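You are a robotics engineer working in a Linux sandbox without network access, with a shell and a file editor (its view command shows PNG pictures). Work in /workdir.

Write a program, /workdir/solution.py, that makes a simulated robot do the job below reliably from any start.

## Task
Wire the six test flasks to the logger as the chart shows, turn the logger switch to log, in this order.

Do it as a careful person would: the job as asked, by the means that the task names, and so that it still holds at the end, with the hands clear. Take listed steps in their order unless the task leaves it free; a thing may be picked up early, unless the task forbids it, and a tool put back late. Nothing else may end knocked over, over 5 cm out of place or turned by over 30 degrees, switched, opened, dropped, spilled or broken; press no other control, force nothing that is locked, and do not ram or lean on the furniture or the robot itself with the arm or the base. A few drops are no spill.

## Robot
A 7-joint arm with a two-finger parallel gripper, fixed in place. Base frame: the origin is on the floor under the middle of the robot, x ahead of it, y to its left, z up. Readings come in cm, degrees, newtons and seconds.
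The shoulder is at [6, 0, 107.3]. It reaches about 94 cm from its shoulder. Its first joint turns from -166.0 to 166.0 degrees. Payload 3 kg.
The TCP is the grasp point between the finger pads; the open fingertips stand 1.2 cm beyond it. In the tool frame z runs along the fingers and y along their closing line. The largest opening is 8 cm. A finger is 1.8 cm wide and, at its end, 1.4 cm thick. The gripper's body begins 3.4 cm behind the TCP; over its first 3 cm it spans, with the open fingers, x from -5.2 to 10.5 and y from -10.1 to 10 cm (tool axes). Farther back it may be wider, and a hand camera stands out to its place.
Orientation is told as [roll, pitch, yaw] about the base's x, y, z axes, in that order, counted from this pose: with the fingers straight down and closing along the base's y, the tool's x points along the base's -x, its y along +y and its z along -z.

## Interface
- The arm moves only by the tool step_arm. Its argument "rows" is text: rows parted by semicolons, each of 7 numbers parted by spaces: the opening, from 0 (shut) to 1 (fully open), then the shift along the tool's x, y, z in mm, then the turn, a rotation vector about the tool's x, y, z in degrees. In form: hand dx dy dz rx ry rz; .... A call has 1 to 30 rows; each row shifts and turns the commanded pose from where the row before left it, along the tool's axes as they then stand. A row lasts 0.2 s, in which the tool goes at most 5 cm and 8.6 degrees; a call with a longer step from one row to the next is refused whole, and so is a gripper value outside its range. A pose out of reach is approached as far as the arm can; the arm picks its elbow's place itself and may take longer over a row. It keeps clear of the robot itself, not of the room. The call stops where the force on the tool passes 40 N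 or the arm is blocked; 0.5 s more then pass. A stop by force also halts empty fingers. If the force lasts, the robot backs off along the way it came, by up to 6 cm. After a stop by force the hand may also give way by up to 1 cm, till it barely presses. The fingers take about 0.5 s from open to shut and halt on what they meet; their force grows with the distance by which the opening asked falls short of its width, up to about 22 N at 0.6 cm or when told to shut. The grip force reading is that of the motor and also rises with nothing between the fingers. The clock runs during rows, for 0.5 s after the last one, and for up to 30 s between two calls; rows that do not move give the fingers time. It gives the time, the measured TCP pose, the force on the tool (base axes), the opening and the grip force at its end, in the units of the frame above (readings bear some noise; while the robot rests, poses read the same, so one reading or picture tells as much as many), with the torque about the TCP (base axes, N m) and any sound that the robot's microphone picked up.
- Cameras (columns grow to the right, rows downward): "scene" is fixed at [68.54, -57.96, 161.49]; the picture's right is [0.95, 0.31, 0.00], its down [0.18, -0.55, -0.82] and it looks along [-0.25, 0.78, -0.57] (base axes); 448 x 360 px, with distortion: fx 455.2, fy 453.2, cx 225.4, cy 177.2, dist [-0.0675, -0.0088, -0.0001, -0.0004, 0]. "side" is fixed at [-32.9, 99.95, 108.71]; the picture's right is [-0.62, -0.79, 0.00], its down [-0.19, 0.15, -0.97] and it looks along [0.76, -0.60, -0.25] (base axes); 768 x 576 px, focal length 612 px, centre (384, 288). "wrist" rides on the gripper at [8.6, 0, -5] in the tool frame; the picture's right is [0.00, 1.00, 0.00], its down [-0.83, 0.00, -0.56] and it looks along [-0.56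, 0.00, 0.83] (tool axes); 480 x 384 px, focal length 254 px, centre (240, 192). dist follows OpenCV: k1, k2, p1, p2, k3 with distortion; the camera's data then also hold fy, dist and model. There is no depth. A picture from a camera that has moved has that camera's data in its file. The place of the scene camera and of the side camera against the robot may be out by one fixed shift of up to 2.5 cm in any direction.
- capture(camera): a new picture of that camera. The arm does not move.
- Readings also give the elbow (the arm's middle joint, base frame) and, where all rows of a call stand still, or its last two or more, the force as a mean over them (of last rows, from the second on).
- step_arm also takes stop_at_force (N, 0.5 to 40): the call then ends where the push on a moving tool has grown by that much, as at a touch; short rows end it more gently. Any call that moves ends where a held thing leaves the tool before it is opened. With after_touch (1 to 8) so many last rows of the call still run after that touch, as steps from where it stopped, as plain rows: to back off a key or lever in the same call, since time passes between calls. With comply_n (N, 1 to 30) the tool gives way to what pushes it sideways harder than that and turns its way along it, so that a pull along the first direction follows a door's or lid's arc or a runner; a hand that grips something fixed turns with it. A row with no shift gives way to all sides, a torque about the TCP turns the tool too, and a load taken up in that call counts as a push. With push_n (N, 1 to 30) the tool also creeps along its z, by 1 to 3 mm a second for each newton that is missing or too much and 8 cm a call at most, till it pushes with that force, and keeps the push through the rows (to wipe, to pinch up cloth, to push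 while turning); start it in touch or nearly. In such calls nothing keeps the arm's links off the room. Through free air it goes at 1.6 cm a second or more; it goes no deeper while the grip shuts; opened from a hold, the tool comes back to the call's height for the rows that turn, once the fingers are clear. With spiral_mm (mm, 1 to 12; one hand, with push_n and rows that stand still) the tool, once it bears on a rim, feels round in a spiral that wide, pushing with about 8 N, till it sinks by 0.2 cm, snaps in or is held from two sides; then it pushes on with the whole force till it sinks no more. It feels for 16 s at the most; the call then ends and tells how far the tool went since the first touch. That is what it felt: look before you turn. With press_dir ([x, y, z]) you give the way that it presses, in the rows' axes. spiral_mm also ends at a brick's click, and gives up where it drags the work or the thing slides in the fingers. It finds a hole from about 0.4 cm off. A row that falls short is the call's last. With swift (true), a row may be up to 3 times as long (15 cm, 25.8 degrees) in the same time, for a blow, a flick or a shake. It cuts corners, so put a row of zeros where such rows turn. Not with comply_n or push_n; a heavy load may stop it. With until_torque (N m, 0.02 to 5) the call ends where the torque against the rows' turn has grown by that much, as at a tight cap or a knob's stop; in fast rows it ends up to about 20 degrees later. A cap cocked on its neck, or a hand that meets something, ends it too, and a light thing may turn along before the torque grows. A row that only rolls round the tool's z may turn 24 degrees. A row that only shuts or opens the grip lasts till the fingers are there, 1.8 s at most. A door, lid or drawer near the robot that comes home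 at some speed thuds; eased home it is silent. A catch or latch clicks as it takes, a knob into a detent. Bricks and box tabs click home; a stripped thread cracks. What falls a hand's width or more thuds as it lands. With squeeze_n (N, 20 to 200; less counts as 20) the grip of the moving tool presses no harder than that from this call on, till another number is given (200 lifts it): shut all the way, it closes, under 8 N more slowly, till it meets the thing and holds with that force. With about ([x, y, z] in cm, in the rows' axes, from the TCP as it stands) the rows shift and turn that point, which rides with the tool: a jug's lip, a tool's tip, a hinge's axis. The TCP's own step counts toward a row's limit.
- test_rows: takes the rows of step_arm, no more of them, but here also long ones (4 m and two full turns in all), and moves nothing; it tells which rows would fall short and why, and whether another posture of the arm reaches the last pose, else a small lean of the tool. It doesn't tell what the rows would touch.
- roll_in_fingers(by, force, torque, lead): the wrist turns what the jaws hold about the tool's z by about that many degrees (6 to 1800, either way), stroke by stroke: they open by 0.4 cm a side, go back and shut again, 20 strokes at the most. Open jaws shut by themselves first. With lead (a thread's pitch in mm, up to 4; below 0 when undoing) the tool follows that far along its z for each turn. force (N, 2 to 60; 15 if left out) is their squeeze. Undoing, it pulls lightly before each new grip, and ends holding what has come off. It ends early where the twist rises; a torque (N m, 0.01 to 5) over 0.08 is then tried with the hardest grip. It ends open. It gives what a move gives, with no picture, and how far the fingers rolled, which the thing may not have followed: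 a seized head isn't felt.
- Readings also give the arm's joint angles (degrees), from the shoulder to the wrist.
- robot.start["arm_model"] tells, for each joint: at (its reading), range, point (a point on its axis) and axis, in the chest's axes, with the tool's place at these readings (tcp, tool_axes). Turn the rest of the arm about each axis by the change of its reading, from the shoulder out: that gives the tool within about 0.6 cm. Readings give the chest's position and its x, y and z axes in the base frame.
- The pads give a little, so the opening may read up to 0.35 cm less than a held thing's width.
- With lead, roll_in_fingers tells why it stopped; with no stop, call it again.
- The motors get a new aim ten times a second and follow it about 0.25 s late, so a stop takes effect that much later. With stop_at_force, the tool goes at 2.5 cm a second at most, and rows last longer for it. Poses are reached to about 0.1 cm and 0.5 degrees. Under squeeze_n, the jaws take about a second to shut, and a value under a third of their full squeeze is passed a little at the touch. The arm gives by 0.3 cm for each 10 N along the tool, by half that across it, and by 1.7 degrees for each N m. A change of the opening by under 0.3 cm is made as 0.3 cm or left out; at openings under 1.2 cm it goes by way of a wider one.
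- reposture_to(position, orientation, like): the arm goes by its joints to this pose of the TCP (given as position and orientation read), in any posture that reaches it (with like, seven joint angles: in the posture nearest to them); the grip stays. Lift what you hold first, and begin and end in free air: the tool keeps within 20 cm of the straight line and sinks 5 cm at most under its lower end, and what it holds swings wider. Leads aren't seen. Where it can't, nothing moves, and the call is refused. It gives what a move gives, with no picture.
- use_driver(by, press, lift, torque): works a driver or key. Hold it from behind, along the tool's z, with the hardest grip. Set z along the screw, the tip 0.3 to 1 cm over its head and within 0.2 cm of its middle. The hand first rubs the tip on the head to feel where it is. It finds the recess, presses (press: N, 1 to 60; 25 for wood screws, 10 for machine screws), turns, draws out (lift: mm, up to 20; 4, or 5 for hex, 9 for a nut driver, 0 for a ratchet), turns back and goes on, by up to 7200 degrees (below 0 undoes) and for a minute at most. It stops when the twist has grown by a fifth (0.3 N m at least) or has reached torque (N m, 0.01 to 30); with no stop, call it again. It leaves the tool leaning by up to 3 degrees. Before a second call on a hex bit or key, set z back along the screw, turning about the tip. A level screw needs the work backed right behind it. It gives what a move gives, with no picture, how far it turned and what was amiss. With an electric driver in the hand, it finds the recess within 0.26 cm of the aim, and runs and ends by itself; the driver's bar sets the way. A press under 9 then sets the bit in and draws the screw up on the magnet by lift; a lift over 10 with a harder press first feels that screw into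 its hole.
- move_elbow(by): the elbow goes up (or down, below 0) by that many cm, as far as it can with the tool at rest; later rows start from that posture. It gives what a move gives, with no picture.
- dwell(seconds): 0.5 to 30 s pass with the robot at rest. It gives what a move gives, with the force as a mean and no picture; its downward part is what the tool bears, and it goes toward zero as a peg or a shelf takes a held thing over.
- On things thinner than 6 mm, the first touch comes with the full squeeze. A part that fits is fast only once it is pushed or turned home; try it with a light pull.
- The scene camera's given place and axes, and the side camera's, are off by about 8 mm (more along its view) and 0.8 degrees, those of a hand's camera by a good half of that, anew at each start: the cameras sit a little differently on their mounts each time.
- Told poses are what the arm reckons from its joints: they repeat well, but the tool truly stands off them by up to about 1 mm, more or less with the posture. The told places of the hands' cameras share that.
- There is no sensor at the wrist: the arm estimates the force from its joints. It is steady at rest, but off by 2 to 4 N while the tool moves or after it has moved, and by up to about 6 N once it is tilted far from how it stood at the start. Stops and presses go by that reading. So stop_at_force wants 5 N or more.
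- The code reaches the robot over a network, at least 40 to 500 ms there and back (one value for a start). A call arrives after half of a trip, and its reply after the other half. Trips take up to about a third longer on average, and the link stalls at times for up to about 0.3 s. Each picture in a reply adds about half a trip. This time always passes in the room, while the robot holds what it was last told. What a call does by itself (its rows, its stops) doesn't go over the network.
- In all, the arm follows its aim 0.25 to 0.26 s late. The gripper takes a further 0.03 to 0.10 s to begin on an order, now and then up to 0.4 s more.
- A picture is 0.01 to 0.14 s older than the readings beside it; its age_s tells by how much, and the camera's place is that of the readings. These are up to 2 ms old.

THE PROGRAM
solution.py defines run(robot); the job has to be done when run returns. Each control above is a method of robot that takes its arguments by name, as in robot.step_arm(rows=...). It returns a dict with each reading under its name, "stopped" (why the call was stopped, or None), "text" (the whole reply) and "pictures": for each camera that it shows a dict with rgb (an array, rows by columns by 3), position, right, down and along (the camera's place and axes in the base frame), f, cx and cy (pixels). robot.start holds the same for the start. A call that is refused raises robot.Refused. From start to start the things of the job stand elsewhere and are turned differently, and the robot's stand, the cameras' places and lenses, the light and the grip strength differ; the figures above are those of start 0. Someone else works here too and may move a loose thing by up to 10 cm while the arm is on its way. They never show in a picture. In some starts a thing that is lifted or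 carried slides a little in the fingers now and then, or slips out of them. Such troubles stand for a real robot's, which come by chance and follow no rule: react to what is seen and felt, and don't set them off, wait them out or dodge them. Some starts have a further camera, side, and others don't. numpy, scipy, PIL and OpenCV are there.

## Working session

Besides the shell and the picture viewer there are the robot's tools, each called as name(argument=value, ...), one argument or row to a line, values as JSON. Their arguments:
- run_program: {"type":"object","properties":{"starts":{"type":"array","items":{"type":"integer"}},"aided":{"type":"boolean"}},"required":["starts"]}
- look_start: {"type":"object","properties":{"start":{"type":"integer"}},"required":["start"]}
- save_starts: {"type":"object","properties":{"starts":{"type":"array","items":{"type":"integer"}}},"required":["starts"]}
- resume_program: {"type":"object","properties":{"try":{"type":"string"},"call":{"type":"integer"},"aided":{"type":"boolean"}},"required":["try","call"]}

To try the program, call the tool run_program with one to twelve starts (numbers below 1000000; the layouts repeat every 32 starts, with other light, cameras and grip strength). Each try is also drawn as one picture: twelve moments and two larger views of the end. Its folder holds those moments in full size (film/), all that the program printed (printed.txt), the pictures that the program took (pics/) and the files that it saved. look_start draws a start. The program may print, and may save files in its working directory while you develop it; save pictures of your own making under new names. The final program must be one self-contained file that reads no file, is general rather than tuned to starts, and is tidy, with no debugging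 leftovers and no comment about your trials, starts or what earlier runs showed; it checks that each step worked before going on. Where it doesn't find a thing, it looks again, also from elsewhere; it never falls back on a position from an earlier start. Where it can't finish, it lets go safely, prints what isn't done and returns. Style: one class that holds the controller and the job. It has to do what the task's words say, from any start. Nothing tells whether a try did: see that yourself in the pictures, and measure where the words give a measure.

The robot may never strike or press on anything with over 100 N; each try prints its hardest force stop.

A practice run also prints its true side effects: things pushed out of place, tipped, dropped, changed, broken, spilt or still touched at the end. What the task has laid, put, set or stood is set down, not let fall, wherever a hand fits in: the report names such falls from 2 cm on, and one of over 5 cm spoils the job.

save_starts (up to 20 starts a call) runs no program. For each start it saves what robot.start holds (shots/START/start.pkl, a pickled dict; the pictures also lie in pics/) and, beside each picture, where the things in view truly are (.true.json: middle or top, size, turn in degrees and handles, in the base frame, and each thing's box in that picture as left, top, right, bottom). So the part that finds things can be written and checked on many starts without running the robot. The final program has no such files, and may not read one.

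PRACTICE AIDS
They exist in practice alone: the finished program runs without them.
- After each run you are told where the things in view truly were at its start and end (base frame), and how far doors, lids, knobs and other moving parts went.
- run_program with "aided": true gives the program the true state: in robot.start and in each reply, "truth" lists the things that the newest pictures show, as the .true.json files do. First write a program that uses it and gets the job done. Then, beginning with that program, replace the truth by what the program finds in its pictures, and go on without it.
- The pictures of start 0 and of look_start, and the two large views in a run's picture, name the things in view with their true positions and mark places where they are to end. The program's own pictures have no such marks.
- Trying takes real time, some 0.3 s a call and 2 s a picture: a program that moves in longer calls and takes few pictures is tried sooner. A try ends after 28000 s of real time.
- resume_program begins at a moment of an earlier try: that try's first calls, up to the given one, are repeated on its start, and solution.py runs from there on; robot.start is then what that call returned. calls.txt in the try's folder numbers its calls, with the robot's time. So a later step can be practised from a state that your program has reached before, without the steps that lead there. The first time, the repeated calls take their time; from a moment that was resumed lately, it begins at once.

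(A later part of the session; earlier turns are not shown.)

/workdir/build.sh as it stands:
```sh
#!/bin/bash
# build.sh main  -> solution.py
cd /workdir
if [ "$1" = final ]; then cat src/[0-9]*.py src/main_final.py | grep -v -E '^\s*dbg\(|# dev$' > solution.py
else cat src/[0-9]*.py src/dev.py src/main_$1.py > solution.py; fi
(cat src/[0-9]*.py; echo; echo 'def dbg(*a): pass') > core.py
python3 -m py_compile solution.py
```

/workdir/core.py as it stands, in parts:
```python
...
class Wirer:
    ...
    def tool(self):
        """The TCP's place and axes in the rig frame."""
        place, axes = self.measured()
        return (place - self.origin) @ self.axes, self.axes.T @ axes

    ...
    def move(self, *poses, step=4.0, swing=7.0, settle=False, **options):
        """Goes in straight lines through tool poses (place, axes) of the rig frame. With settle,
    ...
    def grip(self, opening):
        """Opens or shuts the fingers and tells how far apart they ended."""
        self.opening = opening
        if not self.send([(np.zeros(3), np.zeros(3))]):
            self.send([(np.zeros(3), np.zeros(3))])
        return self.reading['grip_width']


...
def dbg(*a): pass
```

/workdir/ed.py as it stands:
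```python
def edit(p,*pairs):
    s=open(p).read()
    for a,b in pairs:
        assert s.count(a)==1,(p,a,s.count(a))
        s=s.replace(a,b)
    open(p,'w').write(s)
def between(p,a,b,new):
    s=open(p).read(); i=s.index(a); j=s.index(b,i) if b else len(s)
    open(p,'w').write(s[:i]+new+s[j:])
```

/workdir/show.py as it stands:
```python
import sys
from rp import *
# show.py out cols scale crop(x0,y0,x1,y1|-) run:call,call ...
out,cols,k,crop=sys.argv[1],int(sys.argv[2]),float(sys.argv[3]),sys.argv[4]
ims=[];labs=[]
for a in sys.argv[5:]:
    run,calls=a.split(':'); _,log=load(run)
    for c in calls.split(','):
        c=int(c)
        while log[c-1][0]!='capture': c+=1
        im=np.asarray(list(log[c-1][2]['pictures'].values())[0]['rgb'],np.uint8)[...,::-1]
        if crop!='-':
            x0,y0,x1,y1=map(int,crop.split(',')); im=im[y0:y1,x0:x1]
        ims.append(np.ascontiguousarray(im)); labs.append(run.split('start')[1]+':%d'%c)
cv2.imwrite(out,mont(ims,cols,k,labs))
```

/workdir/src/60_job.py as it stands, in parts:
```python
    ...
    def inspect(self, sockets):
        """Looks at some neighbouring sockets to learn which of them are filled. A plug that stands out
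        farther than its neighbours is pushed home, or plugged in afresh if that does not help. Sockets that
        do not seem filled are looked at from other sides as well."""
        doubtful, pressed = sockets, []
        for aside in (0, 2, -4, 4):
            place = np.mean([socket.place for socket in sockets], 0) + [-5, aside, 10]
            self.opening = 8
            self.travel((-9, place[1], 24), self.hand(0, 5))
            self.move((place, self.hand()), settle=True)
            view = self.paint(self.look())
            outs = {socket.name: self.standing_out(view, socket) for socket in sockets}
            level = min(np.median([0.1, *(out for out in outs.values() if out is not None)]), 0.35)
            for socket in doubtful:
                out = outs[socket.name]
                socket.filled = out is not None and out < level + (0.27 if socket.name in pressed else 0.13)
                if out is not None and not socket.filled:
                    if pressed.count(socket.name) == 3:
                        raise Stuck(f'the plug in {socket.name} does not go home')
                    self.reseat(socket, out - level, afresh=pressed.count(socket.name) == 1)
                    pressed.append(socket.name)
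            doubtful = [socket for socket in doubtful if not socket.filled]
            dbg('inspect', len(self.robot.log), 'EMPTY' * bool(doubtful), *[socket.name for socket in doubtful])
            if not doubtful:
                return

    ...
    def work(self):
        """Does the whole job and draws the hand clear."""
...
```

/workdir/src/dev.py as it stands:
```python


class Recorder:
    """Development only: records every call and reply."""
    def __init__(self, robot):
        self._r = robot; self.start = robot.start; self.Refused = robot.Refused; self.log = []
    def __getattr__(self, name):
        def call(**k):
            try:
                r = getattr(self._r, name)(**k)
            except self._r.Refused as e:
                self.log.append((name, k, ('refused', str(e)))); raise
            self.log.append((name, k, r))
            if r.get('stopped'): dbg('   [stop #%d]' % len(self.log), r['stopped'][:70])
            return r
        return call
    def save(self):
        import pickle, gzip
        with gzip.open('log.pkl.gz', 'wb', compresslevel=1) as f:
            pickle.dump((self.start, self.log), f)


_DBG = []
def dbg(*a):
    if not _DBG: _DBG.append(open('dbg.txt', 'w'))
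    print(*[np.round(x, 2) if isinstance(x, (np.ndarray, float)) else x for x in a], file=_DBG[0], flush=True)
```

View /workdir/v/a.png

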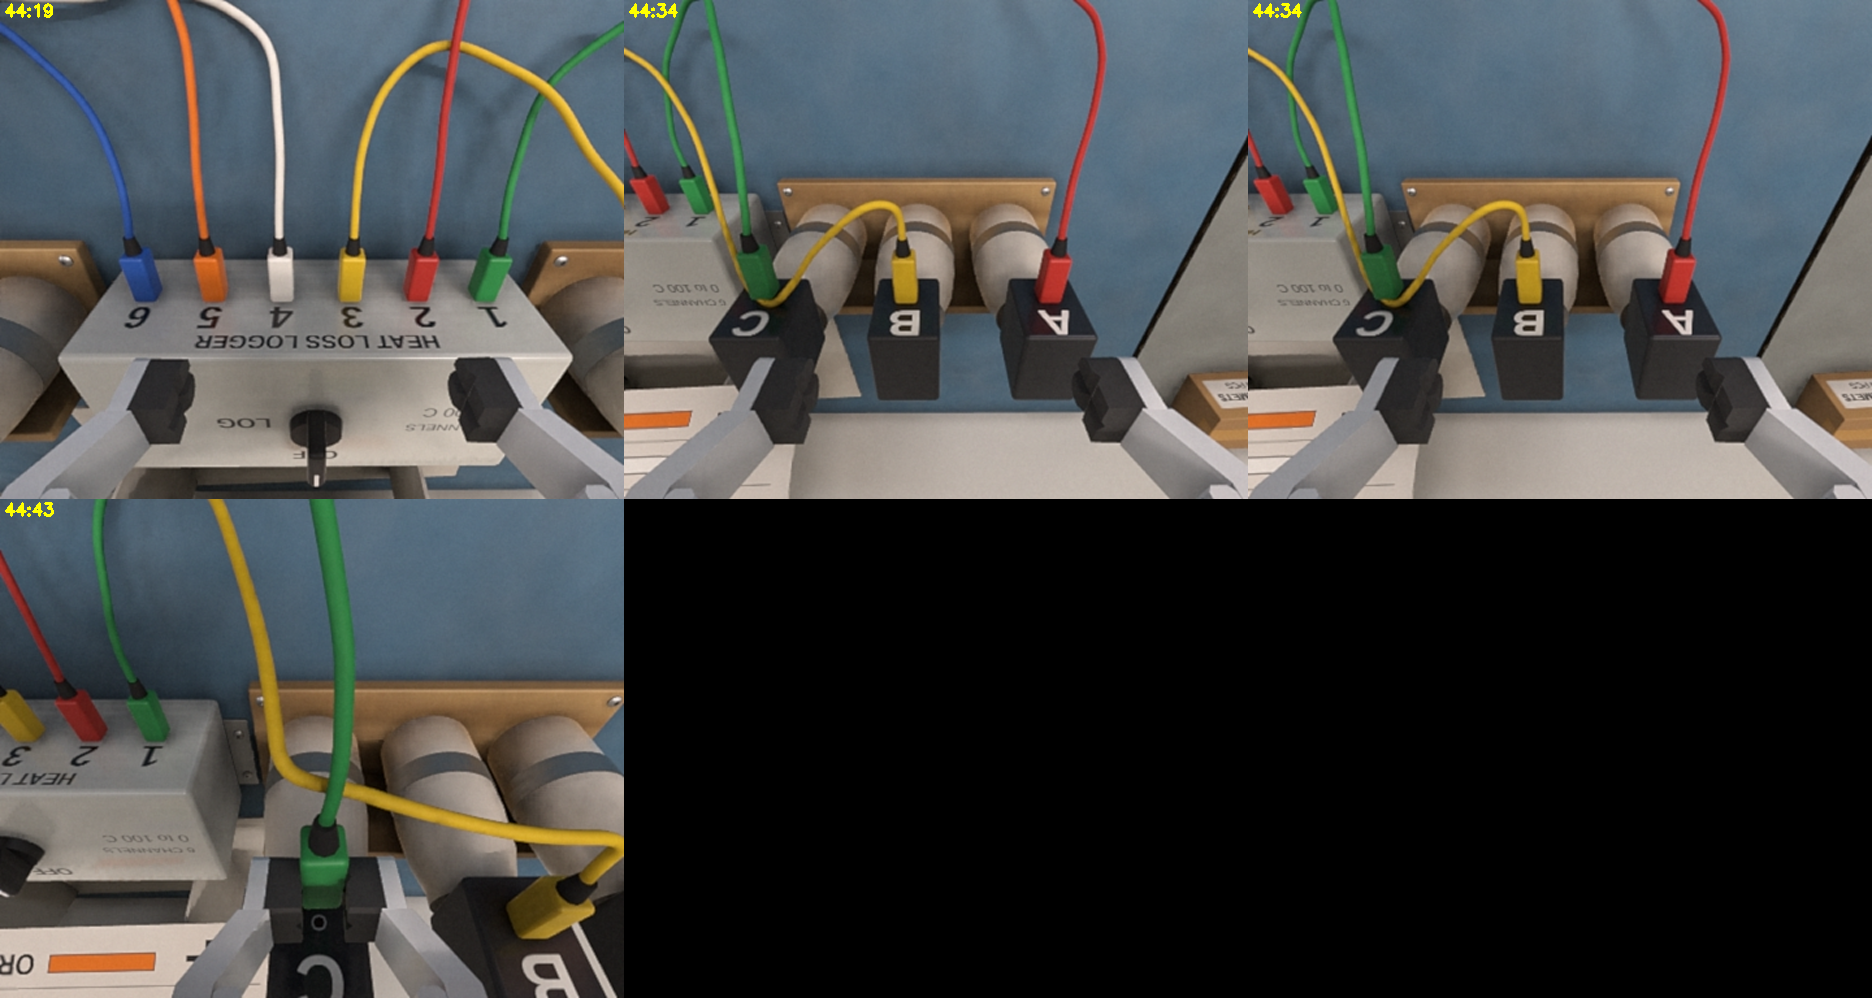

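```bash
cd /workdir; python3 - <<'E'
from ed import *
edit('src/60_job.py',
("out < level + (0.27 if socket.name in pressed else 0.13)","out < level + 0.16"))
E
cat src/main_job.py; cat > src/main_fault.py <<'E'


class Faulty(Wirer):
    """Development only: lets some plugs fall on their way and aims some beside their holes."""
    count = 0

    def plug_in(self, socket, held, tilt):
        self.count += 1
        self.fault = {2: 'early', 5: 'late', 7: 'miss', 9: 'late', 12: 'early', 15: 'miss'}.get(self.count)
        dbg('  FAULT', self.fault) if self.fault else None
        if self.fault == 'early':
            place, axes = self.tool()
            self.move((place - 4 * axes[:, 2], axes))
            self.grip(3); self.grip(0)
        try:
            return super().plug_in(socket, held, tilt)
        finally:
            self.fault = None

    def fit_held(self, view, pose):
        seen = super().fit_held(view, pose)
        if self.fault == 'late':
            self.grip(3); self.grip(0); self.fault = None
        if self.fault == 'miss':
            self.fault = None
            return seen + [0, 0, 0.7, 0, 0, 0]
        return seen


def run(robot):
    rec = Recorder(robot)
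    try:
        Faulty(rec).work()
    finally:
        rec.save()
E
./build.sh fault
```

```text
def run(robot):
    rec = Recorder(robot)
    try:
        Wirer(rec).work()
    finally:
        rec.save()
```

run_program(
  starts=[0,1,2,3],
)

```text
start 0: the program ran to its end; ended at 620 s after 375 calls; force stops 0; side effects: none; picture: runs/019_start0/film.png
truly, at the start (base frame, cm): red lead middle [13.0, 52.9, 71.7]; red plug middle [10.5, 76.7, 73.6], turned -48.0 degrees; red plug middle [36.7, 47.1, 73.6], turned -48.0 degrees; yellow lead middle [20.4, 59.5, 73.2]; yellow plug middle [16.4, 78.3, 73.6], turned -42.0 degrees; yellow plug middle [39.2, 57.2, 73.6], turned -40.0 degrees; green lead middle [21.9, 57.3, 73.5]; green plug middle [14.0, 69.5, 73.7], turned -19.0 degrees; green plug middle [35.6, 60.7, 73.6], turned -21.0 degrees; blue lead middle [54.4, 26.9, 73.3]; blue plug middle [68.5, 28.4, 73.6], turned -31.0 degrees; blue plug middle [49.0, 40.0, 73.6], turned -31.0 degrees; white lead middle [51.8, 27.6, 73.2]; white plug middle [70.8, 24.3, 73.6], turned -46.0 degrees; white plug middle [49.2, 46.7, 73.6], turned -46.0 degrees; orange lead middle [48.2, 27.6, 73.2]
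truly, at the end (base frame, cm): red lead middle [22.5, 60.9, 77.3]; red plug middle [22.2, 81.6, 88.0], turned -45.0 degrees; red plug middle [44.1, 59.7, 77.0], turned -45.0 degrees; yellow lead middle [30.2, 59.2, 78.3]; yellow plug middle [28.2, 75.6, 88.0], turned -45.0 degrees; yellow plug middle [47.0, 56.8, 77.0], turned -45.0 degrees; green lead middle [30.5, 60.5, 79.6]; green plug middle [34.2, 69.6, 88.0], turned -45.0 degrees; green plug middle [41.3, 62.5, 77.0], turned -45.0 degrees; blue lead middle [53.0, 37.6, 80.2]; blue plug middle [62.5, 41.3, 88.0], turned -45.0 degrees; blue plug middle [55.4, 48.4, 77.0], turned -45.0 degrees; white lead middle [52.1, 36.5, 78.2]; white plug middle [68.5, 35.3, 88.0], turned -45.0 degrees; white plug middle [49.8, 54.0, 77.0], turned -45.0 degrees; orange lead middle [53.7, 29.7, 77.3]
All six flasks are wired and the logger is switched to LOG.

start 1: the program ran to its end; ended at 842 s after 521 calls; force stops 0; side effects: none; picture: runs/019_start1/film.png
truly, at the start (base frame, cm): red lead middle [36.9, 24.9, 72.1]; red plug middle [52.6, 43.2, 73.6], turned -95.0 degrees; red plug middle [49.2, 3.9, 73.6], turned -95.0 degrees; yellow lead middle [46.9, 25.3, 73.3]; yellow plug middle [58.4, 38.3, 73.6], turned -102.0 degrees; yellow plug middle [58.1, 7.6, 73.6], turned -106.0 degrees; green lead middle [46.0, 23.2, 73.4]; green plug middle [55.1, 33.3, 73.6], turned -96.0 degrees; green plug middle [54.1, 11.7, 73.7], turned -93.0 degrees; blue lead middle [46.3, -24.1, 73.4]; blue plug middle [57.3, -33.0, 73.6], turned -75.0 degrees; blue plug middle [51.8, -11.2, 73.7], turned -76.0 degrees; white lead middle [46.4, -22.0, 73.3]; white plug middle [55.7, -39.0, 73.6],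 turned -103.0 degrees; white plug middle [59.9, -8.2, 73.6], turned -96.0 degrees; orange lead middle [38.1, -25.4, 72.8]
truly, at the end (base frame, cm): red lead middle [50.1, 23.4, 76.5]; red plug middle [63.4, 37.0, 88.0], turned -90.0 degrees; red plug middle [63.4, 6.0, 77.0], turned -90.0 degrees; yellow lead middle [54.2, 17.8, 78.5]; yellow plug middle [63.4, 28.5, 88.0], turned 70.0 degrees; yellow plug middle [63.4, 2.0, 77.0], turned -90.0 degrees; green lead middle [58.0, 18.5, 78.4]; green plug middle [63.4, 20.0, 88.0], turned -90.0 degrees; green plug middle [63.3, 10.0, 77.0], turned -90.0 degrees; blue lead middle [54.0, -15.9, 80.2]; blue plug middle [63.4, -20.0, 88.0], turned -90.0 degrees; blue plug middle [63.4, -10.0, 77.0], turned -90.0 degrees; white lead middle [53.5, -16.2, 77.4]; white plug middle [63.4, -28.5, 88.0], turned -90.0 degrees; white plug middle [63.4, -2.0, 77.0], turned -90.0 degrees; orange lead middle [49.0, -23.3, 77.3]
All six flasks are wired and the logger is switched to LOG.

start 2: the program ran to its end; ended at 697 s after 404 calls; force stops 1, the hardest at 40 N; side effects: none; picture: runs/019_start2/film.png
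truly, at the start (base frame, cm): red lead middle [36.9, 32.8, 72.0]; red plug middle [52.1, 51.5, 73.6], turned -93.0 degrees; red plug middle [49.7, 12.0, 73.6], turned -94.0 degrees; yellow lead middle [40.2, 29.9, 73.2]; yellow plug middle [47.6, 47.7, 73.6], turned -76.0 degrees; yellow plug middle [54.9, 17.5, 73.6], turned -76.0 degrees; green lead middle [49.2, 34.5, 73.3]; green plug middle [56.9, 46.4, 73.6], turned -86.0 degrees; green plug middle [58.4, 23.7, 73.6], turned -86.0 degrees; blue lead middle [48.5, -12.4, 73.3]; blue plug middle [55.0, -25.0, 73.6], turned -100.0 degrees; blue plug middle [58.7, -2.6, 73.7], turned -100.0 degrees; white lead middle [39.1, -12.2, 73.2]; white plug middle [47.7, -29.4, 73.6], turned -100.0 degrees; white plug middle [52.9, 1.2, 73.6], turned -100.0 degrees; orange lead middle [57.1, -18.2, 73.2]
truly, at the end (base frame, cm): red lead middle [49.3, 32.4, 77.1]; red plug middle [63.4, 47.0, 88.0], turned -90.0 degrees; red plug middle [63.4, 16.0, 77.0], turned -90.0 degrees; yellow lead middle [52.9, 26.2, 77.9]; yellow plug middle [63.4, 38.5, 88.0], turned -90.0 degrees; yellow plug middle [63.4, 12.0, 77.0], turned -90.0 degrees; green lead middle [54.3, 26.5, 81.9]; green plug middle [63.4, 30.0, 88.0], turned -90.0 degrees; green plug middle [63.3, 20.0, 77.0], turned -91.0 degrees; blue lead middle [54.0, -5.9, 80.2]; blue plug middle [63.4, -10.0, 88.0], turned -90.0 degrees; blue plug middle [63.4, 0.0, 77.0], turned -90.0 degrees; white lead middle [52.9, -6.1, 78.0]; white plug middle [63.4, -18.5, 88.0], turned -90.0 degrees; white plug middle [63.4, 8.0, 77.0], turned -90.0 degrees; orange lead middle [53.4, -17.2, 78.8]
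All six flasks are wired and the logger is switched to LOG.

start 3: the program ran to its end; ended at 733 s after 384 calls; force stops 0; side effects: none; picture: runs/019_start3/film.png
truly, at the start (base frame, cm): red lead middle [37.9, 29.9, 72.9]; red plug middle [49.1, 51.5, 73.6], turned -82.0 degrees; red plug middle [54.7, 12.4, 73.6], turned -82.0 degrees; yellow lead middle [45.3, 33.8, 73.2]; yellow plug middle [58.2, 48.1, 73.6], turned -96.0 degrees; yellow plug middle [55.0, 17.1, 73.6], turned -96.0 degrees; green lead middle [47.1, 34.2, 73.3]; green plug middle [57.3, 44.1, 73.6], turned -99.0 degrees; green plug middle [53.7, 21.7, 73.6], turned -99.0 degrees; blue lead middle [46.8, -13.9, 73.3]; blue plug middle [54.7, -25.4, 73.6], turned -90.0 degrees; blue plug middle [55.9, -2.6, 73.6], turned -90.0 degrees; white lead middle [47.0, -13.7, 73.2]; white plug middle [57.9, -29.4, 73.6], turned -92.0 degrees; white plug middle [58.9, 1.5, 73.6], turned -89.0 degrees; orange lead middle [38.7, -16.6, 73.1]
truly, at the end (base frame, cm): red lead middle [49.2, 31.6, 77.2]; red plug middle [63.4, 47.0, 88.0], turned -90.0 degrees; red plug middle [63.4, 16.0, 77.0], turned -90.0 degrees; yellow lead middle [53.3, 25.3, 78.2]; yellow plug middle [63.4, 38.5, 88.0], turned -90.0 degrees; yellow plug middle [63.4, 12.0, 77.0], turned -90.0 degrees; green lead middle [54.5, 26.5, 80.0]; green plug middle [63.4, 30.0, 88.0], turned -90.0 degrees; green plug middle [63.4, 20.0, 77.0], turned -90.0 degrees; blue lead middle [54.7, -6.1, 79.2]; blue plug middle [63.4, -10.0, 88.0], turned -90.0 degrees; blue plug middle [63.4, 0.0, 77.0], turned -90.0 degrees; white lead middle [53.8, -6.4, 77.7]; white plug middle [63.4, -18.5, 88.0],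 turned -90.0 degrees; white plug middle [63.4, 8.0, 77.0], turned -90.0 degrees; orange lead middle [49.1, -13.4, 77.2]
All six flasks are wired and the logger is switched to LOG.
```

```bash
cd /workdir; cat summ.py; for s in 0 1 2 3; do echo == $s; grep -v "#v" runs/019_start$s/dbg.txt | grep -E "FAULT|LOST|ASKEW|SPIRAL|HARDER|RESEAT|EMPTY|STEREO|UNSEEN|RESULT|BAD|SNAG|F at|push.*None" | cut -c1-110; done
```

```text
import sys,glob,re
# summ.py run-number : one line a start plus anomalies
for d in sorted(glob.glob(f'runs/{sys.argv[1]}_start*'),key=lambda d:int(d.split('start')[1])):
    L=[re.sub(' +',' ',l.rstrip()).replace('stopped in row ','').replace('the force on the tool passed its limit','F') for l in open(d+'/dbg.txt')]; out=[]; cur=''
    for l in L:
        if l.startswith('--'):
            cur='@%s '%last+' '.join(l.split()[1:6]).replace('channel ','').replace('flask ','').replace('try ','t'); m=re.search(r"'cost': ([\d.]+)",l)
            if m and float(m.group(1))>0.5: out.append(cur+' cost '+m.group(1))
        elif l.startswith('chart') and 'r01' not in l or l.startswith('chart') and set(l.split()[2:])!=set('r01 o54 y12 g20 b35 w43'.split()): out.append(l)
        elif re.match(r' (PARK|TOW|UNSEEN|STEREO)',l): cur=' '.join(l.split()[:2]); out.append('@%s'%last+l[:100])
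        elif l.startswith('survey'): last=l.split()[1]
        elif re.match(r' (BAD|LOST|SPIRAL|[A-Z]{3})',l): out.append(cur+':'+l[:70])
        elif l.startswith(' hover') and 'None' in l: out.append(cur+':'+l[:24])
        elif l.startswith(' [stop') and not re.search('changed by|sank|torque grew',l): out.append(cur+':'+l[:75])
        elif l.startswith('knob') and 'click' not in l and not re.match(r'knob at \d+ (-?[036]|-90|-87|-93) ',l): out.append(l[:90])
        elif l.startswith('inspect') and 'EMPTY' in l: out.append(l)
    print(d.split('/')[1],[l for l in L if l.startswith('RESULT')], open(d+'/printed.txt').read().strip()[-200:].replace('All six flasks are wired and the logger is switched to LOG.','ok'))
    out=[o for o in out if not re.search(r'PARK \w+ \[|TOW \w+ \[',o) or len(sys.argv)>3]
    for o in out[:int(sys.argv[2]) if len(sys.argv)>2 else 12]: print('    ',o)
== 0
  FAULT early
  LOST 0.0
inspect 63 EMPTY channel 4
inspect 66 EMPTY channel 4
inspect 69 EMPTY channel 4
inspect 72 EMPTY channel 4
  FAULT late
  push [ 0.7   0.05 -0.01] [-4.7, -4.6, 1.2] None
  LOST 0.0
inspect 126 EMPTY channel 3
inspect 129 EMPTY channel 3
inspect 132 EMPTY channel 3
inspect 135 EMPTY channel 3
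  FAULT miss
  push [-1.51  0.05 -0.14] [-0.8, -1.5, -0.3] None
  SPIRAL [-1.47 -0.06 -0.04] [-4.6, -3.9, -1.1] None
  FAULT late
  push [ 0.86 -0.02  0.06] [-1.3, -1.9, 0.5] None
  LOST 0.0
inspect 222 EMPTY flask B
inspect 225 EMPTY flask B
inspect 228 EMPTY flask B
inspect 231 EMPTY flask B
  FAULT early
  LOST 0.0
inspect 281 EMPTY flask A
inspect 284 EMPTY flask A
inspect 287 EMPTY flask A
inspect 290 EMPTY flask A
  FAULT miss
  push [-1.28 -0.02 -0.05] [-5.4, -4.6, 1.3] None
  SPIRAL [ 0.09 -0.01  0.7 ] [-0.9, -0.2, -1.7] snap
RESULT [] tries 16 moves 2
== 1
  FAULT early
  LOST 0.0
inspect 53 EMPTY channel 1
inspect 57 EMPTY channel 1
inspect 61 EMPTY channel 1
inspect 64 EMPTY channel 1
  FAULT late
  push [ 0.29 -0.01 -0.02] [-18.6, 3.4, 5.0] None
  LOST 0.0
inspect 154 EMPTY channel 4
inspect 157 EMPTY channel 4
inspect 160 EMPTY channel 4
inspect 163 EMPTY channel 4
  FAULT miss
  push [-1.43 -0.03 -0.07] [-2.6, 2.8, -0.5] None
  SPIRAL [-0.04 -0.03  0.69] [-1.7, 1.1, 0.2] snap
  FAULT late
  push [ 0.88 -0.   -0.07] [-1.3, 1.8, 0.0] None
  LOST 0.0
inspect 247 EMPTY flask A
inspect 250 EMPTY flask A
inspect 253 EMPTY flask A
inspect 256 EMPTY flask A
  SNAGGED [-21.73  26.8    2.43] [6.3, -3.9, 0.4]
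  BAD GRIP 2.42 0.92
  STEREO 298 yellow [-11.53  24.66   0.73 -57.62 -13.99   0.  ] 0.7
  BAD GRIP 3.04 0.71
  STEREO 310 yellow [-11.48  24.66   0.8  -58.3   -8.46   0.  ] 0.7
  SNAGGED [-15.69  31.34   3.09] [2.1, -5.2, -1.2]
  FAULT early
  LOST 0.0
inspect 367 EMPTY flask B
inspect 370 EMPTY flask B
inspect 373 EMPTY flask B
inspect 376 EMPTY flask B
  STEREO 384 yellow [ -6.1   20.97   0.94 -24.75 -20.23   0.  ] 0.63
  STEREO 402 yellow [ -7.16  21.57   1.08 -24.63 -30.7    0.  ] 0.63
  STEREO 421 yellow [ -8.49  21.19   1.22 -27.47 -22.6    0.  ] 0.73
  FAULT miss
  push [-1.32 -0.06 -0.08] [-1.2, 1.4, 0.4] None
  SPIRAL [-1.29 -0.08 -0.23] [-7.2, 1.2, 0.6] None
RESULT [] tries 21 moves 7
== 2
  FAULT early
  LOST 0.0
inspect 51 EMPTY channel 1
inspect 54 EMPTY channel 1
inspect 57 EMPTY channel 1
inspect 60 EMPTY channel 1
  FAULT late
  push [ 0.96 -0.01 -0.06] [1.9, -0.7, -0.2] None
  LOST 0.0
inspect 116 EMPTY channel 4
inspect 119 EMPTY channel 4
inspect 122 EMPTY channel 4
inspect 125 EMPTY channel 4
  FAULT miss
  push [-1.36 -0.01 -0.05] [-1.3, -0.5, -0.1] None
  SPIRAL [-1.37 -0.15 -0.06] [-8.3, 1.5, 4.4] None
  FAULT late
  push [ 0.83  0.05 -0.  ] [-0.2, 0.1, 0.3] None
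  LOST 0.0
inspect 213 EMPTY flask C
inspect 216 EMPTY flask C
inspect 219 EMPTY flask C
inspect 222 EMPTY flask C
  push [-0.37  0.01  0.06] [-2.5, -0.4, 1.8] None
  HARDER [ 0.14  0.03 -0.01] [-4.4, -2.5, 2.1] snap
  SNAGGED [-23.31  24.79   2.22] [6.9, -2.6, 2.1]
  FAULT early
  LOST 0.0
inspect 298 EMPTY flask B
inspect 301 EMPTY flask B
inspect 304 EMPTY flask B
inspect 307 EMPTY flask B
  FAULT miss
  push [-1.22 -0.06  0.  ] [-0.6, 0.7, 0.8] None
  SPIRAL [ 0.17 -0.03  0.76] [-0.8, 1.2, 1.6] snap
RESULT [] tries 16 moves 4
== 3
  FAULT early
  LOST 0.0
inspect 52 EMPTY channel 5
inspect 55 EMPTY channel 5
inspect 58 EMPTY channel 5
inspect 61 EMPTY channel 5
  FAULT late
  push [0.69 0.03 0.06] [-8.2, -0.8, 5.1] None
  LOST 0.0
inspect 129 EMPTY channel 3
inspect 132 EMPTY channel 3
inspect 135 EMPTY channel 3
inspect 138 EMPTY channel 3
  FAULT miss
  push [-1.37  0.05 -0.07] [-3.2, -1.0, 0.3] None
  SPIRAL [-1.38  0.05 -0.02] [-9.5, 0.9, 2.9] None
  FAULT late
  push [ 0.91 -0.02 -0.09] [0.3, 0.5, 0.3] None
  LOST 0.0
inspect 215 EMPTY flask B
inspect 218 EMPTY flask B
inspect 221 EMPTY flask B
inspect 224 EMPTY flask B
  FAULT early
  LOST 0.0
inspect 285 EMPTY flask C
inspect 288 EMPTY flask C
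inspect 291 EMPTY flask C
inspect 294 EMPTY flask C
  FAULT miss
  push [-1.3   0.02 -0.15] [-1.8, 1.7, 1.6] None
  SPIRAL [-1.3  -0.11 -0.11] [-9.8, 2.9, 2.5] None
RESULT [] tries 16 moves 2
```

```bash
cd /workdir; grep -v "#v" runs/019_start2/dbg.txt | grep -B6 -A4 "passed its limit" | cut -c1-130; grep "^inspect" runs/019_start1/dbg.txt | tail -3; python3 show.py v/a.png 2 1.6 - 019_start1:$(grep "^inspect" runs/019_start1/dbg.txt | tail -2 | head -1 | awk '{print $2}') 019_start2:$(grep "^inspect" runs/019_start2/dbg.txt | tail -2 | head -1 | awk '{print $2}')
```

```text
   [stop #238] stopped in row 5: the force on the tool changed by as much as was aske
  again [ 0.14  0.03 -0.03] [-0.5, -1.1, 1.3] None
survey 242 ye(-17.6,37.4,40)0.61 gr(-4.5,21.0,-78)0.83
  TOW green [ -4.54  21.04 -77.55] [-16.  25.] [-9.67 27.17 -1.05] 9.1 0.54 3.27
  pinch 245 0.0 0.8239782
  down [ 0.02  0.01 -0.01] [0.2, 1.0, 4.2]
   [stop #248] stopped in row 1: the force on the tool passed its limit at 40 N (the 
  leash 37.45 [18.01 19.67 21.93 25.81]
   [stop #250] stopped in row 14: the force on the tool changed by as much as was ask
  SNAGGED [-23.31  24.79   2.22] [6.9, -2.6, 2.1]
  towed 0.28 [0.1, 0.3, 1.7]
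inspect 504 
inspect 507 
inspect 510 
```

View /workdir/v/a.png

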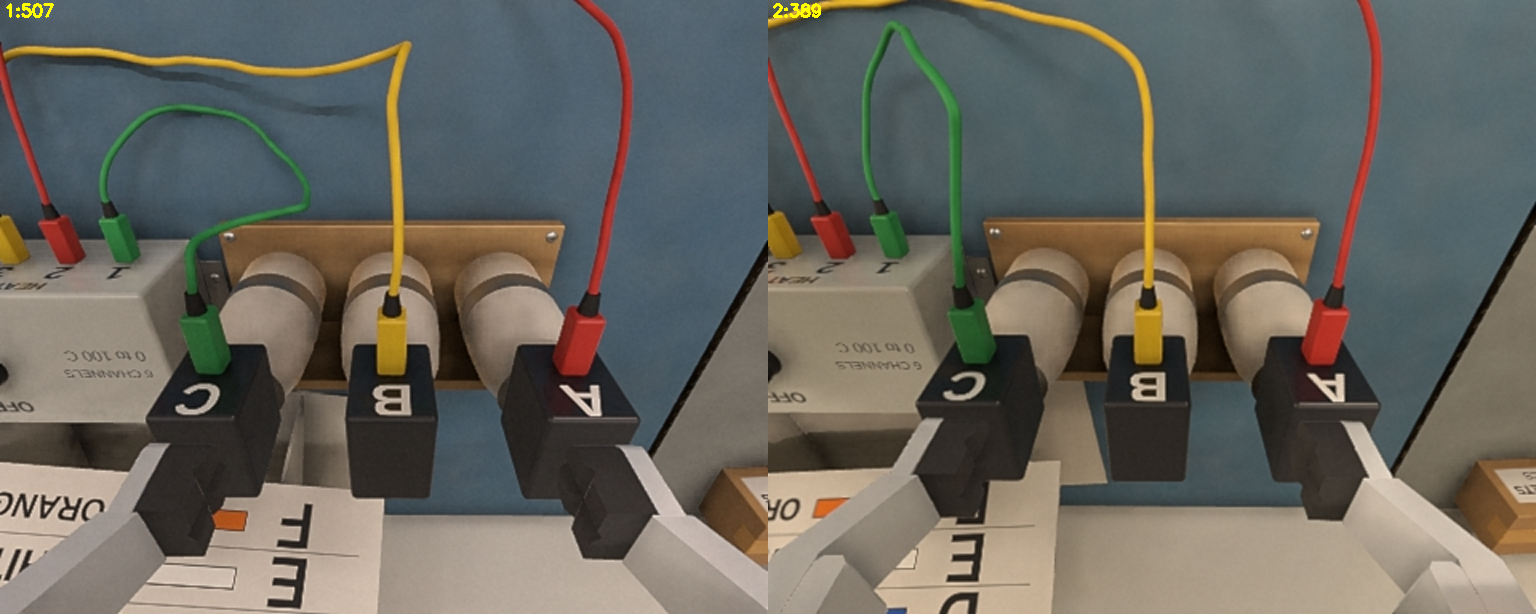

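```bash
cd /workdir; ./build.sh job; grep -v "held score" runs/016_start60/dbg.txt | grep -E "^survey|TOW|PARK|SNAG|^--|delay|leash" | cut -c1-150 | sed -n 1,95p
```

```text
survey 19 re(-12.7,4.0,-10)0.81 or(-16.0,-3.0,0)0.75 ye(-9.5,0.2,-5)0.75 gr(-11.2,11.6,-1)0.83 bl(-3.7,-12.1,-15)0.75 wh(-7.0,-7.9,3)0.86
    red grip 0.12 pinned 0.34 harm 0.87 yellow delay 0.16 #v
    orange grip 0.19 pinned 0.00 harm 0.69 white delay 0.19 #v
    yellow grip 0.08 pinned 0.00 harm 1.00 red delay 0.10 #v
    green grip 0.07 pinned 0.00 harm 0.00 red delay 0.16 #v
    blue grip 0.11 pinned 0.00 harm 0.63 white delay 0.09 #v
    white grip 0.04 pinned 0.00 harm 0.55 yellow delay 0.08 #v
-- green channel 1 try 0 {'tilt': 12.0, 'ahead': -0.5, 'aside': 0.0, 'opening': 2.4, 'cost': 0.07}
survey 34 re(-12.7,4.0,-10)0.83 or(-16.0,-3.0,1)0.74 ye(-9.4,0.2,-6)0.77 bl(-3.7,-12.1,-15)0.75 wh(-6.9,-8.0,3)0.84
    red grip 0.03 pinned 0.34 harm 1.01 yellow delay 0.16 #v
    orange grip 0.06 pinned 0.00 harm 0.68 white delay 0.19 #v
    yellow grip 0.15 pinned 0.00 harm 1.00 red delay 0.10 #v
    blue grip 0.14 pinned 0.00 harm 0.63 white delay 0.09 #v
    white grip 0.04 pinned 0.00 harm 0.56 yellow delay 0.08 #v
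-- white channel 4 try 0 {'tilt': 12.0, 'ahead': -0.5, 'aside': 0.0, 'opening': 2.4, 'cost': 0.04}
survey 49 re(-12.6,4.0,-10)0.80 or(-16.0,-3.0,2)0.74 ye(-9.4,0.2,-7)0.76 bl(-3.6,-12.1,-16)0.78
    red grip 0.13 pinned 0.34 harm 0.00 orange delay 0.16 #v
    orange grip 0.15 pinned 0.00 harm 0.00 red delay 0.19 #v
    yellow grip 0.19 pinned 0.00 harm 1.00 red delay 0.10 #v
    blue grip 0.29 pinned 0.28 harm 0.00 red delay 0.09 #v
-- orange channel 5 try 0 {'tilt': 12.0, 'ahead': -0.5, 'aside': 0.0, 'opening': 2.4, 'cost': 0.15}
survey 64 re(-12.6,4.0,-9)0.82 ye(-9.4,0.2,-6)0.77 bl(-3.6,-12.1,-18)0.76
    red grip 0.05 pinned 0.34 harm 0.80 yellow delay 0.16 #v
    yellow grip 0.14 pinned 0.00 harm 1.00 red delay 0.10 #v
    blue grip 0.49 pinned 0.28 harm 0.00 red delay 0.09 #v
-- blue channel 6 try 0 {'tilt': 24.0, 'ahead': -1.2, 'aside': 0.0, 'opening': 2.4, 'cost': 0.49}
survey 80 re(-12.7,4.0,-9)0.82 ye(-9.4,0.2,-5)0.78
    red grip 0.08 pinned 0.34 harm 0.64 yellow delay 0.16 #v
    yellow grip 0.11 pinned 0.00 harm 1.00 red delay 0.10 #v
  TOW red [-12.67   4.02  -9.33] [-18.  -3.] [-16.71   4.68  -6.33] 4.1 0.08 0.08
survey 91 re(-17.9,-4.1,-17)0.76 ye(-15.5,-1.5,10)0.72
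    red grip 1.39 pinned 0.33 harm 0.88 yellow delay 0.21 #v
    yellow grip 0.24 pinned 0.57 harm 1.50 red delay 0.17 #v
  TOW red [-17.92  -4.1  -16.86] [-18.   3.] [-22.79  -2.62 -22.87] 5.1 0.72 1.39
survey 102 re(-17.8,2.4,-3)0.65 ye(-15.9,4.2,13)0.71
    red grip 2.15 pinned 0.33 harm 0.88 yellow delay 0.21 #v
    yellow grip 1.33 pinned 0.69 harm 1.50 red delay 0.17 #v
  TOW yellow [-15.91   4.24  13.18] [-10.  18.] [-27.75   2.91 -25.04] 12.1 1.12 1.33
survey 113 re(-12.7,15.6,-3)0.56 ye(-10.8,17.7,16)0.81
    red grip 3.06 pinned 0.35 harm 1.12 yellow delay 0.16 #v
    yellow grip 0.71 pinned 0.80 harm 1.50 red delay 0.12 #v
  TOW red [-12.75  15.57  -3.13] [-11.  23.] [-16.84  15.64  -0.13] 4.1 1.01 3.06
survey 124 re(-12.2,21.7,10)0.70 ye(-11.3,25.2,49)0.66
    red grip 2.63 pinned 0.35 harm 1.12 yellow delay 0.15 #v
    yellow grip 0.69 pinned 0.80 harm 1.50 red delay 0.12 #v
  TOW red [-12.22  21.74  10.03] [-10.   9.] [-26.62  17.51  -3.47] 15.1 0.5 2.63
survey 135 re(-12.2,16.3,36)0.56 ye(-12.8,19.7,76)0.66
    red grip 2.33 pinned 0.46 harm 1.38 yellow delay 0.15 #v
    yellow grip 1.30 pinned 0.80 harm 1.50 red delay 0.14 #v
  TOW yellow [-12.78  19.72  76.33] [-18.  21.] [-23.    11.79 -31.67] 15.6 0.79 1.3
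survey 146 re(-15.4,21.6,16)0.76 ye(-14.3,24.5,41)0.57
    red grip 1.85 pinned 0.52 harm 1.50 yellow delay 0.18 #v
    yellow grip 0.82 pinned 0.80 harm 1.50 red delay 0.15 #v
  TOW yellow [-14.29  24.49  40.59] [-10.  28.] [-27.71  19.93 -28.41] 15.6 0.7 0.82
survey 158 re(-15.5,21.8,8)0.75 ye(-14.8,25.5,50)0.71
    red grip 2.08 pinned 0.80 harm 1.50 yellow delay 0.19 #v
    yellow grip 0.83 pinned 0.80 harm 0.00 red delay 0.16 #v
-- yellow channel 3 try 0 {'tilt': 12.0, 'ahead': -0.5, 'aside': 0.0, 'opening': 2.4, 'cost': 0.83}
survey 173 re(-3.6,-0.5,-54)0.65
    red grip 3.40 pinned 0.69 harm 0.00 None delay 0.07 #v
  TOW red [ -3.57  -0.46 -53.8 ] [-12.   1.] [-12.33   7.5  -23.8 ] 12.1 0.42 3.4
survey 184 re(-13.7,1.5,6)0.80
    red grip 0.26 pinned 0.00 harm 0.00 None delay 0.17 #v
-- red channel 2 try 0 {'tilt': 12.0, 'ahead': -0.5, 'aside': 0.0, 'opening': 2.4, 'cost': 0.26}
survey 199 re(-8.1,42.9,-3)0.83 ye(-10.5,31.4,11)0.77 gr(-9.3,33.8,23)0.83
    red grip 0.23 pinned 0.00 harm 0.89 green delay 0.27 #v
    yellow grip 1.84 pinned 0.80 harm 1.50 green delay 0.25 #v
    green grip 1.56 pinned 0.00 harm 0.00 red delay 0.19 #v
  TOW green [-9.29 33.84 22.6 ] [-17.  35.] [-17.    26.91  81.83] 11.1 0.36 1.56
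  leash 35.21 [21.44 18.88 31.4  34.66]
  SNAGGED [-19.82  27.96   3.07] [3.5, 0.0, -0.3]
survey 211 re(-8.2,42.9,-3)0.82 ye(-10.6,30.5,2)0.69 gr(-8.6,32.2,13)0.82
    red grip 0.17 pinned 0.00 harm 0.16 yellow delay 0.27 #v
    yellow grip 1.70 pinned 0.80 harm 1.50 green delay 0.25 #v
    green grip 1.02 pinned 0.00 harm 0.00 red delay 0.19 #v
-- red flask A try 0 {'tilt': 20.0, 'ahead': -0.5, 'aside': 0.0, 'opening': 2.4, 'cost': 0.17}
survey 226 ye(-10.5,30.5,1)0.71 gr(-8.6,32.2,15)0.84
    yellow grip 1.91 pinned 0.80 harm 1.50 green delay 0.25 #v
    green grip 1.16 pinned 0.00 harm 0.00 yellow delay 0.19 #v
  TOW green [-8.58 32.23 14.6 ] [-16.  25.] [-18.3   25.92 108.26] 12.6 0.46 1.16
  leash 34.43 [21.53 18.89 24.52 28.64]
  SNAGGED [-21.27  23.66   3.22] [4.6, 1.2, 0.1]
survey 238 ye(-10.6,29.4,-9)0.72 gr(-10.1,31.2,17)0.83
    yellow grip 2.46 pinned 0.80 harm 1.78 green delay 0.25 #v
    green grip 2.30 pinned 0.00 harm 0.00 yellow delay 0.20 #v
  TOW green [-10.13  31.2   16.83] [-16.  25.] [-18.24  26.59  49.83] 9.6 0.42 2.3
  leash 36.22 [21.98 21.7  22.3  26.22]
  SNAGGED [-22.39  24.87   2.57] [2.6, 0.2, 3.9]
survey 250 ye(-10.5,27.4,-21)0.78 gr(-11.6,29.5,20)0.83
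    yellow grip 1.50 pinned 0.80 harm 2.29 green delay 0.25 #v
    green grip 2.48 pinned 0.00 harm 0.00 yellow delay 0.22 #v
  TOW green [-11.61  29.52  20.07] [-16.  24.] [-20.99  23.22 119.29] 13.1 0.44 2.48
  leash 33.25 [21.59 19.67 23.92 28.13]
  SNAGGED [-22.11  21.88   3.13] [3.7, 1.8, -0.1]
survey 262 ye(-11.7,24.6,-46)0.77 gr(-10.8,26.8,6)0.84
```

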